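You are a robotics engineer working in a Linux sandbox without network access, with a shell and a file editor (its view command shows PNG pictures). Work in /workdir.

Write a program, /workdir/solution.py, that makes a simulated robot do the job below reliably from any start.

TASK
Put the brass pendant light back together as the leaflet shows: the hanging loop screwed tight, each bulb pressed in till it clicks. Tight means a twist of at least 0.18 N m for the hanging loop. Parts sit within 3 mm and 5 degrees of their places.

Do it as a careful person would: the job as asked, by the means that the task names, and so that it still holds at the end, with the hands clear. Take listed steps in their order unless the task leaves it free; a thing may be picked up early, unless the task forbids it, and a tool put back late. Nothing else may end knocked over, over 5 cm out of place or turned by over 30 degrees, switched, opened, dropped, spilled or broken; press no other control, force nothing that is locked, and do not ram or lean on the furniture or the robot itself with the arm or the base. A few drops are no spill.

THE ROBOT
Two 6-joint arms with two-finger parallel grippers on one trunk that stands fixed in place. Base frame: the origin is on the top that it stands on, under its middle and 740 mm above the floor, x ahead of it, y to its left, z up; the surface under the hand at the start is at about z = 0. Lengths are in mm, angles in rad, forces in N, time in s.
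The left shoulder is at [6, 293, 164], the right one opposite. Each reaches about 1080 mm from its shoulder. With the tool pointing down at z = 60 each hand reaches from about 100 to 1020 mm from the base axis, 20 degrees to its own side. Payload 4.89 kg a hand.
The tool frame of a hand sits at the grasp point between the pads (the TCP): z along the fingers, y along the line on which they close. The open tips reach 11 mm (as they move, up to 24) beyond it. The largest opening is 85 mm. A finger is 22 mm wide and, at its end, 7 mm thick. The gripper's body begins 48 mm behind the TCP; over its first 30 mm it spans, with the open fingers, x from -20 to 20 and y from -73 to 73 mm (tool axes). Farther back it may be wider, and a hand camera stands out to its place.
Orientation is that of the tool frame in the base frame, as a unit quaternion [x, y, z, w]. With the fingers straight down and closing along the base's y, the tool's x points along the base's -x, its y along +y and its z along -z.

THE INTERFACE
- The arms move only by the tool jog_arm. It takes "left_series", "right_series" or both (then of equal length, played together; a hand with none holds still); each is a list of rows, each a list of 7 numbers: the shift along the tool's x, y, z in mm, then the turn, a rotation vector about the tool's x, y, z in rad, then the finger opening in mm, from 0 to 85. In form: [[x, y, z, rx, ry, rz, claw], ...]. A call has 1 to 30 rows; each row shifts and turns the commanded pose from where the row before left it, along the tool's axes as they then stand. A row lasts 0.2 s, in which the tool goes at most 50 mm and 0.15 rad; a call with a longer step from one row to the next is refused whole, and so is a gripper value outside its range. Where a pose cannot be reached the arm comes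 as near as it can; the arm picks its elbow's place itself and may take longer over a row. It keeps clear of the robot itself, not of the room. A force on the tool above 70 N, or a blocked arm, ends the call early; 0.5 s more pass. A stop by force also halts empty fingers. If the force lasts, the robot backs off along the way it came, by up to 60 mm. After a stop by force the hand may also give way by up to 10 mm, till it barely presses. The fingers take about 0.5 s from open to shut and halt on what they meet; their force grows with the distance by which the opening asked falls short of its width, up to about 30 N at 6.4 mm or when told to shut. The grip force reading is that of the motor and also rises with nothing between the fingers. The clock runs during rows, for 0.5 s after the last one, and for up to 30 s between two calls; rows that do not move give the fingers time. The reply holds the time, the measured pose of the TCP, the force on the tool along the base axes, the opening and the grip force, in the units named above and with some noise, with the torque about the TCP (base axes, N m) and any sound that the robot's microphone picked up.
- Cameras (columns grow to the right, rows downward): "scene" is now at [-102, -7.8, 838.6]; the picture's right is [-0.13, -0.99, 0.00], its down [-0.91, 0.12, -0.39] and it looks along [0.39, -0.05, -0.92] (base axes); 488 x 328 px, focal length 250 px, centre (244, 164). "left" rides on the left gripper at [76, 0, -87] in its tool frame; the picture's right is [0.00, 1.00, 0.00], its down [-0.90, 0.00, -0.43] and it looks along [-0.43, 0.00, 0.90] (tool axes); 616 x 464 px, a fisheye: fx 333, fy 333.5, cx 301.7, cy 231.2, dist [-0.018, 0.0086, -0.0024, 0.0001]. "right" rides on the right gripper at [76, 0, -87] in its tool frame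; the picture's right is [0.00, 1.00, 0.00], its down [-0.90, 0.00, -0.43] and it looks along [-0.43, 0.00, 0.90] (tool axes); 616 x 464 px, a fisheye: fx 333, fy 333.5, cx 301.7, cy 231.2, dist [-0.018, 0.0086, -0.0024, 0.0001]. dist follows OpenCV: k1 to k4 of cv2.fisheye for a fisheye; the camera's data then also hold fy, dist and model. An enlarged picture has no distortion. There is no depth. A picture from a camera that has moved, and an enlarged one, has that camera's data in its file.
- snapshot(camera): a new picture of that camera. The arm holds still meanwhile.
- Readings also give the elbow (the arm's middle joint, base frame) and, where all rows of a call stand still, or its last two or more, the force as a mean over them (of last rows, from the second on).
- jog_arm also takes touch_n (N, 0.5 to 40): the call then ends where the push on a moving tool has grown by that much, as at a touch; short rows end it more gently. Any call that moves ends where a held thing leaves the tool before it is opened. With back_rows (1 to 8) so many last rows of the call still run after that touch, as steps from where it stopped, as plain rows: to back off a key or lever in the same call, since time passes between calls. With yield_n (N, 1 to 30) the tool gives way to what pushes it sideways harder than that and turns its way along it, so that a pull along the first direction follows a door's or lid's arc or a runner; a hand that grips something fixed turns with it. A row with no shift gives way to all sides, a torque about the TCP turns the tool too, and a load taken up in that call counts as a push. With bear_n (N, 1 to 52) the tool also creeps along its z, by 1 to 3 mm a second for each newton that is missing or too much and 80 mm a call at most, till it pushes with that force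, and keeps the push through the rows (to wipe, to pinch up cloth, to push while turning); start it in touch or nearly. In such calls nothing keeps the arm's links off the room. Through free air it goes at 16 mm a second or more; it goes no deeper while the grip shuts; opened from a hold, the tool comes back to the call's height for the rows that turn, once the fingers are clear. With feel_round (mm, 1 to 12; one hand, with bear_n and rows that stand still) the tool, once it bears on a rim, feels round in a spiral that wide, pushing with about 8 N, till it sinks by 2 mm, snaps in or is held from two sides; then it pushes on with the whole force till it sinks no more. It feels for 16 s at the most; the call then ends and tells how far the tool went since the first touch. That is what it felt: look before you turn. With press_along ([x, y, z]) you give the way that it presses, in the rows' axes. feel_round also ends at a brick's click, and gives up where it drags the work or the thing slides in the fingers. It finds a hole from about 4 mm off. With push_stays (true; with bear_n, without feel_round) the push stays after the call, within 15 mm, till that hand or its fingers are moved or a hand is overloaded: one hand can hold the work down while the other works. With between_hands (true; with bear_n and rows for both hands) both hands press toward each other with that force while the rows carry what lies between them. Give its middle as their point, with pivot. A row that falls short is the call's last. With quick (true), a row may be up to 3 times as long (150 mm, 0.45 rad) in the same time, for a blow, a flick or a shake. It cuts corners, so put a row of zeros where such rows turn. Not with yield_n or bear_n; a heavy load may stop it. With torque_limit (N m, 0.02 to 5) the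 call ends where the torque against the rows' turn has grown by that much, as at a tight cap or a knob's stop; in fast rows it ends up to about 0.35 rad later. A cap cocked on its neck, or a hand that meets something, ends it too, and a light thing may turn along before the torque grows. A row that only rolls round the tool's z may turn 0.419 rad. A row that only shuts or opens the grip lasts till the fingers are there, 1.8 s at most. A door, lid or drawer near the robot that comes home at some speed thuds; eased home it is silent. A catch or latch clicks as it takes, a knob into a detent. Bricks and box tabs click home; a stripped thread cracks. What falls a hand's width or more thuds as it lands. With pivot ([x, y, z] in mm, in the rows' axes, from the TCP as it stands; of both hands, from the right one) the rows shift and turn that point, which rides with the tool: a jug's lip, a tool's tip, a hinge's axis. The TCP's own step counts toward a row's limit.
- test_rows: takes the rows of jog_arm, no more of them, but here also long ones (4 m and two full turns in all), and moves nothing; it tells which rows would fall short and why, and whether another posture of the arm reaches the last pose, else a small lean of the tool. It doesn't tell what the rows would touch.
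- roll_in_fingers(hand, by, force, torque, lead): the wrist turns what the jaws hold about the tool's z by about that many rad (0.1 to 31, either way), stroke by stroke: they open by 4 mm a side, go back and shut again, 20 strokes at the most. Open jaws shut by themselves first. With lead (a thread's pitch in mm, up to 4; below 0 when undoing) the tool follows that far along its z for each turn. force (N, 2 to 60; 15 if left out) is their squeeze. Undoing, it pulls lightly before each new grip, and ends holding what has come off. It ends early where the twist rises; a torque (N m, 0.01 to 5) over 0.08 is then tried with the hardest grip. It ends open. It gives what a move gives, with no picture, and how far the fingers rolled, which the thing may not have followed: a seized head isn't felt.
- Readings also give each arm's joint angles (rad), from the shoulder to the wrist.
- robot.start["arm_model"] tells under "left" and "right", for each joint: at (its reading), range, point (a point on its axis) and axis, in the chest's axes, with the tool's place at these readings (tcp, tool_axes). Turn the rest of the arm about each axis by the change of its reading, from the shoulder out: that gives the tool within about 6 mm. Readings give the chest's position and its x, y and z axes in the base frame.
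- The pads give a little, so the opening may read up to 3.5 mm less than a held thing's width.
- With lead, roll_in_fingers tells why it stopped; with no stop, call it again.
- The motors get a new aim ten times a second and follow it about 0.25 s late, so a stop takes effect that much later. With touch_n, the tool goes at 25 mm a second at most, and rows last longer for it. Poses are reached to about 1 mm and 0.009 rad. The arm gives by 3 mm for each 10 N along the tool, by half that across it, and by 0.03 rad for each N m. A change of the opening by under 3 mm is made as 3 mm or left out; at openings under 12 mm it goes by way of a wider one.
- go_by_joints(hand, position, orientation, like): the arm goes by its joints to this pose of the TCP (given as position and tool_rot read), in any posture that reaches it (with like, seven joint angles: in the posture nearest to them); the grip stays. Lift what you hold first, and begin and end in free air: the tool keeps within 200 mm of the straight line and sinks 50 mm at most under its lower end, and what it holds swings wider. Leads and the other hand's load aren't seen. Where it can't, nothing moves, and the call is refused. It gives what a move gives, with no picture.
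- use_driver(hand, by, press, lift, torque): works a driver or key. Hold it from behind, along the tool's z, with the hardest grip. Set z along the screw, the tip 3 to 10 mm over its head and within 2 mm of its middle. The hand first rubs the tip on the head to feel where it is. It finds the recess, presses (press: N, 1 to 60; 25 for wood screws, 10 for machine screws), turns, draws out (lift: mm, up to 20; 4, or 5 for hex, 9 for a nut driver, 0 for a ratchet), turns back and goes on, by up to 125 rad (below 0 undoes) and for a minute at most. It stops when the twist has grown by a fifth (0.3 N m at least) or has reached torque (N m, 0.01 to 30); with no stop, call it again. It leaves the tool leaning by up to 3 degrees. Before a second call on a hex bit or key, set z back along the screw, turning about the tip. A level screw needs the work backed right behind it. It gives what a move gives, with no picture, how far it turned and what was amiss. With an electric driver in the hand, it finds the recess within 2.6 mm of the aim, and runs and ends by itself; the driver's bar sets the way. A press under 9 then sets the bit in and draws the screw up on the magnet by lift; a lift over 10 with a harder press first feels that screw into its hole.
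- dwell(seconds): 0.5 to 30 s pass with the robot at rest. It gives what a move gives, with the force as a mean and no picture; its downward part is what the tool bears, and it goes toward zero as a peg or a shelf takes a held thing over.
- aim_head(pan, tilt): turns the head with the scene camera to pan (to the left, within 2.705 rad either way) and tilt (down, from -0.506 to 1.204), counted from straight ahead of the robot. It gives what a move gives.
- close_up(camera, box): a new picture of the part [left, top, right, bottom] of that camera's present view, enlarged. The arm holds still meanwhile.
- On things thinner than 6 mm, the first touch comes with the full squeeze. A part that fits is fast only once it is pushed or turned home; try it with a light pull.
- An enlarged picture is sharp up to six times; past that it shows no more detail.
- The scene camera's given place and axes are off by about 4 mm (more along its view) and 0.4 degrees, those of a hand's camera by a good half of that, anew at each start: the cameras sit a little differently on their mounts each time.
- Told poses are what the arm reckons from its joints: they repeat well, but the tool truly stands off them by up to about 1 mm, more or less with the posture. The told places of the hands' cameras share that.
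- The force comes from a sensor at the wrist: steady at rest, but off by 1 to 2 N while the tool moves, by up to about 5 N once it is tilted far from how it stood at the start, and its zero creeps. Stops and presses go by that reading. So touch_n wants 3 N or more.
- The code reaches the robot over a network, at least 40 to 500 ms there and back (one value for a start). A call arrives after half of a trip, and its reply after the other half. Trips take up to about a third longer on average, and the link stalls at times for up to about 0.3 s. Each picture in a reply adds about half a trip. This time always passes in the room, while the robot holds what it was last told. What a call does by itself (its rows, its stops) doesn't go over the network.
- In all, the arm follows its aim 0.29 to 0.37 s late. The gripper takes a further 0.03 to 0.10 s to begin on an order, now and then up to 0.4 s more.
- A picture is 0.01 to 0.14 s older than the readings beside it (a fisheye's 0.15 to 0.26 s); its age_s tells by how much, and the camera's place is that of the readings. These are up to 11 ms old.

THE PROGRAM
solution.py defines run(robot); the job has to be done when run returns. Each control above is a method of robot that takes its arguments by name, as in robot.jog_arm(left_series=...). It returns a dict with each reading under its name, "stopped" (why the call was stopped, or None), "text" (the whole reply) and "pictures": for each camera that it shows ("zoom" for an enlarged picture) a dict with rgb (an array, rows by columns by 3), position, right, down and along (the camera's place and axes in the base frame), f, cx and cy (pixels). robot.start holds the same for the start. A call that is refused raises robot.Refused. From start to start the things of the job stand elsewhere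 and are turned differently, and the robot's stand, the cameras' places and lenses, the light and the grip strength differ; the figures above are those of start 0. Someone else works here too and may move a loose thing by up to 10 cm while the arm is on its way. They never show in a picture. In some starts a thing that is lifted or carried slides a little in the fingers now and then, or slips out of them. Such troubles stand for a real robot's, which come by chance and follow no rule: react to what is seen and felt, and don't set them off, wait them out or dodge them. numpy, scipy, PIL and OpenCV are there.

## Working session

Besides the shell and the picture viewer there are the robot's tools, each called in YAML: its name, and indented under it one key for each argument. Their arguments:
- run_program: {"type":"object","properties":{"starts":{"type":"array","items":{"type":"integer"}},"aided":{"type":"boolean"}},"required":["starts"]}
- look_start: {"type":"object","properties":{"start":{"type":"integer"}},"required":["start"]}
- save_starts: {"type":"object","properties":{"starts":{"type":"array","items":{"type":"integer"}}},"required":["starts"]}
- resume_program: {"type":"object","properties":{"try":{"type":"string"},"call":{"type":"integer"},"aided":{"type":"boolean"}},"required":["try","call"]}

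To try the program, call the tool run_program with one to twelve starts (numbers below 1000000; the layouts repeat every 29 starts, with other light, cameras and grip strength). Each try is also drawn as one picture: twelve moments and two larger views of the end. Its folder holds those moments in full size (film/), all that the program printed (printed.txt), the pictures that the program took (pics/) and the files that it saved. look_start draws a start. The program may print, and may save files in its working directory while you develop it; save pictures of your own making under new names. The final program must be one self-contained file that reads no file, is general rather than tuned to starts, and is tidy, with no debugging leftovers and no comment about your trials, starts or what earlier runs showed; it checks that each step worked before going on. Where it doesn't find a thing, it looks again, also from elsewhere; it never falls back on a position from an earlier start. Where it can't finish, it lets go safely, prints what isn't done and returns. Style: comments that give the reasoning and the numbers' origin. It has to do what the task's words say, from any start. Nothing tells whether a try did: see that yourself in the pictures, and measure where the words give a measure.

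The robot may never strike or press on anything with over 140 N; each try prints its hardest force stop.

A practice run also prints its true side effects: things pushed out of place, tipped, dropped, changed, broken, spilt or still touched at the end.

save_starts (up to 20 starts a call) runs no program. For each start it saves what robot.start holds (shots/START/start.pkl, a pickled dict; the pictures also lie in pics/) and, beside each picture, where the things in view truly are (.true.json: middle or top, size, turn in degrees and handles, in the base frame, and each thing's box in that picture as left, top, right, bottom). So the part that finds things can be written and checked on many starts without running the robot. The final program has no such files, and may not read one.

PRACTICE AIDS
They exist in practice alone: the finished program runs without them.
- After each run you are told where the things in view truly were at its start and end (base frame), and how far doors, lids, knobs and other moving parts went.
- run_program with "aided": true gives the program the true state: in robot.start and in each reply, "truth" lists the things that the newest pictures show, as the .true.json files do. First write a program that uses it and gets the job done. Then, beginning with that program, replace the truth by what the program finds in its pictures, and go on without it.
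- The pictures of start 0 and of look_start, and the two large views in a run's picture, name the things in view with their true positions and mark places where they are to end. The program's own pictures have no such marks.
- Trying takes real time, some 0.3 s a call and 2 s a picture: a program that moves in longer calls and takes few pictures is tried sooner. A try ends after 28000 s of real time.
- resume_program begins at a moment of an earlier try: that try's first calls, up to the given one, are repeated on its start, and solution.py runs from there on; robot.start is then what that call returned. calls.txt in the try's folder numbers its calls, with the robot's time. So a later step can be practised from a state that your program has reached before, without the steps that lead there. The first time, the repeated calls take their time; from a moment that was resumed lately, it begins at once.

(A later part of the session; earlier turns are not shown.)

```bash
cd /workdir; ls runs; cat dev/x6.py dev/x7.py; grep -h -i -E "went since|twist|heard|rolled" runs/01[0-6]*/printed.txt | cut -c1-420 | tail -22
```

```text
003_start9
004_start0
005_start0
006_start11
007_start11
008_start11
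009_start11
010_start11
011_start11
012_start11
013_start11
014_start11
015_start11
016_start11
017_start0
017_start1
017_start2
017_start3
018_start10
018_start12
018_start13
018_start14
018_start15
018_start30
018_start4
018_start5
018_start6
018_start7
018_start8
018_start9
def run(robot):
    x=X(robot); x.fitted(); h='left'; o='right'; C=x.lamp.centre+vec(.4,.2,0); a=x.arms[h]
    x.p['loop']=Part(LOOP,C+152*UP); x.p['bulb2']=Part(BULB,x.lamp.peg(0)+107*UP)
    x.park(o); S=vec(247.2,-39.9,116)
    def bot(): print('   bottom',a.measured[0]+a.measured[1]@held.origin-S)
    for name in ('dish1','sleeve2'):
        held,f=x.pick(h,name,0,spin=0.)
        p,R=upright_pose(held,S+40*UP,-2.0); x.go(h,p+R[:,0]*-76,R,still=2); x.pic(h,S,25); x.go(h,p,R)
        for e in (vec(0,0,0),vec(1,0,0),vec(0,-1,0),vec(1.6,0,0),vec(0,1.6,0),vec(-2.3,0,0)):
            print('offset',e)
            p,R=upright_pose(held,S+4*UP+e,-2.0); x.line(h,p,R,still=2); bot()
            x.line(h,p-20*UP,step=4,touch_n=14,t='down'); bot(); x.hold(h,0,2); x.line(h,p+6*UP,R,step=10)
        for e in (vec(3,0,0),):
            print('feel',e)
            p,R=upright_pose(held,S+2*UP+e,-2.0); x.line(h,p,R,still=2); bot()
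            a.play(a.stay(3),bear_n=10,feel_round=5); x.say(h,'feel'); a.position,a.axes=a.measured; bot()
        x.inhand(h,held)
        x.line(h,a.position-60*UP,step=5,touch_n=10,t='down'); bot(); x.hold(h,held.kind.width+16); x.load[h]=None; x.line(h,a.position+100*UP)
        x.p[name]=Part(held.kind,x.lamp.peg(1)+held.kind.seat*UP)
    x.park(h); h='right'; a=x.arms[h]; S=vec(404.6,-130.8,116)
    held,f=x.pick(h,'shade0',0,spin=0.)
    p,R=upright_pose(held,S+55*UP,0.); x.go(h,p+R[:,0]*-76,R,still=2); x.pic(h,S,35); x.go(h,p,R,still=2); x.inhand(h,held); x.pic(h)
    x.line(h,p-110*UP,step=5,touch_n=6,t='down'); bot(); x.hold(h,75); x.load[h]=None; x.line(h,a.position+110*UP,still=2); x.pic(h,S,60)
    x.line(h,a.position-76*R[:,0],still=2); x.pic(h,S+40*UP,40)
def run(robot):
    x=X(robot); x.lamp=None; x.leaflet=None; x.p={}; x.say=lambda *a:None
    log=[]
    def view(h,p,yaw,lean,pic=True):
        try: x.go(h,vec(p[0],p[1]*SIDE[h],p[2]),tool_axes(yaw*SIDE[h],lean),85,still=1)
        except Trouble as e: print('trouble',h,p,e); return
        if pic:
            r=robot.snapshot(camera=h); d=r['pictures'][h]
            log.append((h,{k:v for k,v in x.r.items() if k not in('pictures','truth')},d,r.get('truth')))
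    for h in ('right','left'): view(h,(400,500,410),0,-.35)
    for h in ('left','right'):
        view(h,(560,270,410),0,-.35); view(h,(400,90,410),0,-.35); view(h,(170,170,410),0,-.25)
        if h=='left': view(h,(400,500,410),0,-.35,False)
    pickle.dump((dict(robot.start),log),open('survey.pkl','wb')); print(x.r['time_s'])
t=246.9 right roll pos [ 299.8 -130.1  183.6] err [0. 0. 0.] [0. 0. 0.] F [-0.8 -0.4 -0.7] M [ 0.06 -0.12  0.  ] w 38.9 g 0.2 stop None ['fingers rolled: 12.008', 'strokes: 6']
dict_keys(['stopped', 'text', 'time_s', 'left_position', 'left_tool_rot', 'left_contact_force', 'left_mean force', 'left_moment', 'left_width', 'left_grasp_force', 'left_joint angles', 'left_elbow', 'right_position', 'right_tool_rot', 'right_contact_force', 'right_mean force', 'right_moment', 'right_width', 'right_grasp_force', 'right_joint angles', 'right_elbow', 'chest position', 'chest axes', 'head pan, tilt', 'fi
t=297.2 right roll pos [ 299.8 -130.5  180.3] err [0. 0. 0.] [0. 0. 0.] F [-0.7 -1.1 -0.1] M [ 0.17 -0.12  0.  ] w 38.9 g 0.0 stop None ['fingers rolled: 12.008', 'strokes: 6']
t=323.1 right roll pos [ 299.9 -130.2  179.3] err [0. 0. 0.] [0. 0. 0.] F [-0.7 -0.5 -0.7] M [ 0.07 -0.09  0.  ] w 39.3 g 0.0 stop the twist at the wrist rose to the torque asked for ['fingers rolled: 3.752', 'strokes: 4', 'stopped: the twist at the wrist rose to the torque asked for']
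t=334.6 right roll pos [ 300.  -130.2  179.3] err [0. 0. 0.] [0. 0. 0.] F [-0.4 -0.6 -0.7] M [ 0.09 -0.06  0.01] w 39.3 g 0.0 stop the twist at the wrist rose to the torque asked for ['fingers rolled: 0.0', 'strokes: 2', 'stopped: the twist at the wrist rose to the torque asked for']
t=343.3 right roll 0.3 pos [ 299.7 -130.1  179.2] err [0. 0. 0.] [0. 0. 0.] F [-0.6 -0.7 -0.1] M [ 0.09 -0.09  0.01] w 39.9 g 0.1 stop None ['fingers rolled: 1.501', 'strokes: 2']
t=356.5 right roll 0.4 pos [ 300.  -130.2  179.4] err [0. 0. 0.] [0. 0. 0.] F [-0.5 -0.5  0.1] M [ 0.08 -0.07  0.  ] w 39.3 g 0.1 stop the twist at the wrist rose to the torque asked for ['fingers rolled: 0.349', 'strokes: 2', 'stopped: the twist at the wrist rose to the torque asked for']
t=368.1 right roll 0.5 pos [ 300.  -130.4  179.5] err [0. 0. 0.] [0. 0. 0.] F [-0.4 -0.6  0.2] M [ 0.09 -0.06  0.  ] w 39.3 g 0.1 stop the twist at the wrist rose to the torque asked for ['fingers rolled: 0.0', 'strokes: 2', 'stopped: the twist at the wrist rose to the torque asked for']
t=382.8 right roll 0.7 pos [ 300.1 -129.4  178.8] err [0. 0. 0.] [0. 0. 0.] F [-0.6 -0.6 -0.8] M [ 0.09 -0.09  0.01] w 39.6 g 0.0 stop None ['fingers rolled: 1.501', 'strokes: 2']
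t=404.4 right roll 1.0 pos [ 299.9 -129.7  178.4] err [0. 0. 0.] [0. 0. 0.] F [-1.  -0.9 -0.3] M [ 0.13 -0.14  0.  ] w 46.5 g 0.0 stop None ['fingers rolled: 1.501', 'strokes: 2']
t=467.2 right push pos [ 419.6 -138.4  143. ] err [0.  0.  3.6] [ 0.1  -4.24 -2.13] F [-2.3  0.2 14. ] M [ 0.06 -0.02 -0.01] w 18.8 g 26.6 stop None ['heard: snap']
t=542.0 left feel pos [247.5 -39.7  86.5] err [0. 0. 0.] [0. 0. 0.] F [-0.6  0.4  1.1] M [-0.06 -0.13  0.02] w 58.1 g 26.0 stop stopped in row 3  ['the left tool went since the first touch: [-1.0, 1.1, -49.2]']
t=602.3 left feel pos [247.5 -39.1 118.4] err [0. 0. 0.] [0. 0. 0.] F [-0.3  0.4  1.2] M [-0.12 -0.06  0.  ] w 24.1 g 26.5 stop stopped in row 3  ['the left tool went since the first touch: [-3.0, 0.4, -45.1]']
```

```bash
cd /workdir; cat dev/x3.py dev/x4.py dev/x5.py; for r in 012 013; do echo == $r; cut -c1-230 runs/${r}_start11/printed.txt | tail -32; done
```

```text
def run(robot):
    x=X(robot); x.fitted(); h='right'; o='left'; C=x.lamp.centre+vec(.4,.2,0); a=x.arms[h]
    x.p['loop']=Part(LOOP,C+159*UP); T=C+160*UP
    R=tool_axes(-0.5); p=C+(162+fingertip(26))*UP
    x.line(h,a.position+vec(0,-30,50))
    x.go(h,p+90*UP+R[:,0]*-76,R,w=50,still=2); x.pic(h,T+30*UP,30)
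    x.go(h,p+60*UP,R,still=2); x.pic(h,T+30*UP,35); x.line(h,p,step=10,touch_n=6)
    x.hold(h,0); x.pic(o,T+20*UP,35)
    for i in range(4):
        r=robot.roll_in_fingers(hand=h,by=12,force=15,torque=0.25,lead=1.5); x.r.update(r); a.position,a.axes=a.measured; a.opening=float(a.read('width')); x.say(h,'roll'); x.pic(o,T+20*UP,35)
        if i==0: print(r.keys())
    x.line(h,a.position+70*UP,w=50); x.pic(o,T+20*UP,35)
def run(robot):
    x=X(robot); x.fitted(); h='right'; o='left'; C=x.lamp.centre+vec(.4,.2,0); a=x.arms[h]
    x.p['loop']=Part(LOOP,C+152*UP); T=C+160*UP
    for tq in (.3,.4,.5,.7,1.0):
        r=robot.roll_in_fingers(hand=h,by=1.5,force=15,torque=tq,lead=1.5); x.r.update(r); a.position,a.axes=a.measured; a.opening=float(a.read('width')); x.say(h,f'roll {tq}')
    x.line(h,a.position+70*UP,w=50)
    x.park(o)
    held,f=x.pick(h,'bulb2',-90)
    x.lay(h,'bulb2',held,lying(BULB,(560,-520,9.5),300),-90)
    held,f=x.pick(h,'bulb2',45)
    S=vec(404.6,-130.8,116); best=np.radians(150)
    p,R=upright_pose(held,S+30*UP,best); x.go(h,p,R,still=2); held,f=x.inhand(h,held); x.pic(h,S,30)
    x.side(o,S+20*UP,(60,50,70,40,80),ups=(40,70,120,160)); x.pic(o,S+35*UP,45)
def run(robot):
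    x=X(robot); x.fitted(); h='right'; o='left'; C=x.lamp.centre+vec(.4,.2,0); a=x.arms[h]
    x.p['loop']=Part(LOOP,C+152*UP); del x.p['bulb2']
    held=Part(BULB,(14.1,0,37.3),(-.707,0,-.707)); S=vec(404.6,-130.8,116); best=np.radians(150)
    p,R=upright_pose(held,S+3*UP,best); x.line(h,p,R,still=2); x.pic(o,S+10*UP,30); x.pic(h,S+5*UP,25)
    def bot(): print('   bottom',a.measured[0]+a.measured[1]@held.origin, a.read('mean force') if h+'_mean force' in x.r else '')
    x.line(h,p-18*UP,step=2,touch_n=6,t='down6'); bot(); x.pic(o,S+10*UP,30)
    for i in range(10):
        x.line(h,a.position-1*UP,still=3,t='push'); bot()
        if 'click' in x.r['text'] or a.read('contact_force')[2]>32: break
    x.pic(o,S+10*UP,30)
    x.line(h,a.position+1*UP,still=3,t='ease'); bot()
    x.hold(h,36); x.pic(o,S+10*UP,30); x.line(h,a.position-60*R[:,2]); x.pic(o,S+10*UP,30)
== 012
t=158.6 right line pos [ 300.3 -115.2  238.9] err [ 0.1 -0.1 -0.1] [ 1.4   3.86 -2.45] F [-3.1  0.6 -0.9] M [-0.14 -0.2   0.44] w 26.1 g 0.0 stop None []
t=164.6 right go(2) pos [ 299.3 -147.5  218.6] err [-0.01 -0.49  0.35] [-0.58 -7.1   0.34] F [-0.1 -2.9  2. ] M [-0.02  0.13  0.13] w 27.7 g 0.1 stop None []
   held [-7.79  0.   22.3 ] -1.047 -> [-7.31  0.   21.01] -0.936 0.14
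t=171.1 left side (0, 120, 240, True) pos [ 425.5 -131.3  297.1] err [-0.3  -0.1  -0.44] [ 3.22 -1.48 -1.11] F [ 0.9  1.2 -0.2] M [-0.16  0.07  0.1 ] w 85.1 g 0.1 stop None []
t=173.2 right line pos [ 297.5 -147.1  180.8] err [-1.81 -0.59 -0.1 ] [-1.4  -7.65  1.63] F [-7.2 -6.7  4. ] M [0.1  0.24 0.33] w 31.4 g 2.2 stop None []
t=175.1 right down pos [ 297.5 -147.5  176.7] err [0. 0. 0.] [0. 0. 0.] F [-2.4 -6.2  0.2] M [-0.03  0.22  0.24] w 30.7 g 3.0 stop stopped in row 4 (right hand): the force on the tool changed by as much as was asked; the commanded
t=181.0 right hold pos [ 297.1 -146.7  176.8] err [-0.4  0.8  0.1] [ 6.67  6.28 -5.99] F [-9.2 -6.8  1.1] M [-0.01  0.33  0.41] w 29.7 g 10.0 stop None []
bottom [ 296.83 -131.35  158.85]
t=183.6 right hold pos [ 295.9 -147.7  177.2] err [-1.6 -0.2  0.5] [10.19  3.84 -0.72] F [ 1.1 -5.5  0.4] M [0.07 0.16 0.18] w 47.9 g 0.1 stop None []
t=185.6 right line pos [ 299.6 -198.6  206.6] err [ 2.06  0.86 -0.11] [-2.98  4.38 -3.35] F [ 1.2 -1.5 -0.3] M [0.08 0.13 0.12] w 43.9 g 0.0 stop None []
== 013
t=186.7 right line pos [ 298.8 -228.8  256.5] err [-0.6 -0.3 -0.3] [-3.16 -3.16 -0.18] F [ 1.6 -1.8 -0.4] M [0.12 0.15 0.16] w 43.9 g 0.1 stop None []
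t=190.2 right go(2) pos [ 366.  -167.5  276.2] err [-0.2  -0.08  0.2 ] [-0.42 -1.65  3.01] F [-0.7 -1.2 -0.8] M [ 0.17 -0.1   0.  ] w 50.2 g 0.1 stop None []
t=192.0 right go(2) pos [ 299.5 -130.9  246. ] err [-0.1  0.   0.1] [-0.42 -1.65  4.66] F [-0.4 -0.9 -0.2] M [ 0.12 -0.07  0.01] w 50.2 g 0.0 stop None []
t=195.3 right line pos [ 300.  -131.   185.5] err [ 0.3 -0.1 -0.3] [ 1.52 -2.14  4.66] F [-0.2 -0.4  0.5] M [ 0.07 -0.04  0.01] w 50.2 g 0.0 stop None []
t=197.0 right hold pos [ 300.3 -130.2  186. ] err [0.6 0.7 0.2] [-2.36 -1.15  4.66] F [0.6 3.5 0.4] M [ 0.02 -0.08 -0.02] w 25.7 g 26.2 stop None []
t=246.9 right roll pos [ 299.8 -130.1  183.6] err [0. 0. 0.] [0. 0. 0.] F [-0.8 -0.4 -0.7] M [ 0.06 -0.12  0.  ] w 38.9 g 0.2 stop None ['fingers rolled: 12.008', 'strokes: 6']
dict_keys(['stopped', 'text', 'time_s', 'left_position', 'left_tool_rot', 'left_contact_force', 'left_mean force', 'left_moment', 'left_width', 'left_grasp_force', 'left_joint angles', 'left_elbow', 'right_position', 'right_tool_r
t=297.2 right roll pos [ 299.8 -130.5  180.3] err [0. 0. 0.] [0. 0. 0.] F [-0.7 -1.1 -0.1] M [ 0.17 -0.12  0.  ] w 38.9 g 0.0 stop None ['fingers rolled: 12.008', 'strokes: 6']
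t=323.1 right roll pos [ 299.9 -130.2  179.3] err [0. 0. 0.] [0. 0. 0.] F [-0.7 -0.5 -0.7] M [ 0.07 -0.09  0.  ] w 39.3 g 0.0 stop the twist at the wrist rose to the torque asked for ['fingers rolled: 3.752', 'strokes: 4', 'stoppe
t=334.6 right roll pos [ 300.  -130.2  179.3] err [0. 0. 0.] [0. 0. 0.] F [-0.4 -0.6 -0.7] M [ 0.09 -0.06  0.01] w 39.3 g 0.0 stop the twist at the wrist rose to the torque asked for ['fingers rolled: 0.0', 'strokes: 2', 'stopped:
t=335.9 right line pos [ 299.4 -130.4  249.6] err [-0.6 -0.2  0.3] [-1.28 -2.52  0.01] F [-0.7 -0.6 -0.5] M [ 0.09 -0.11  0.  ] w 50.2 g 0.1 stop None []
```

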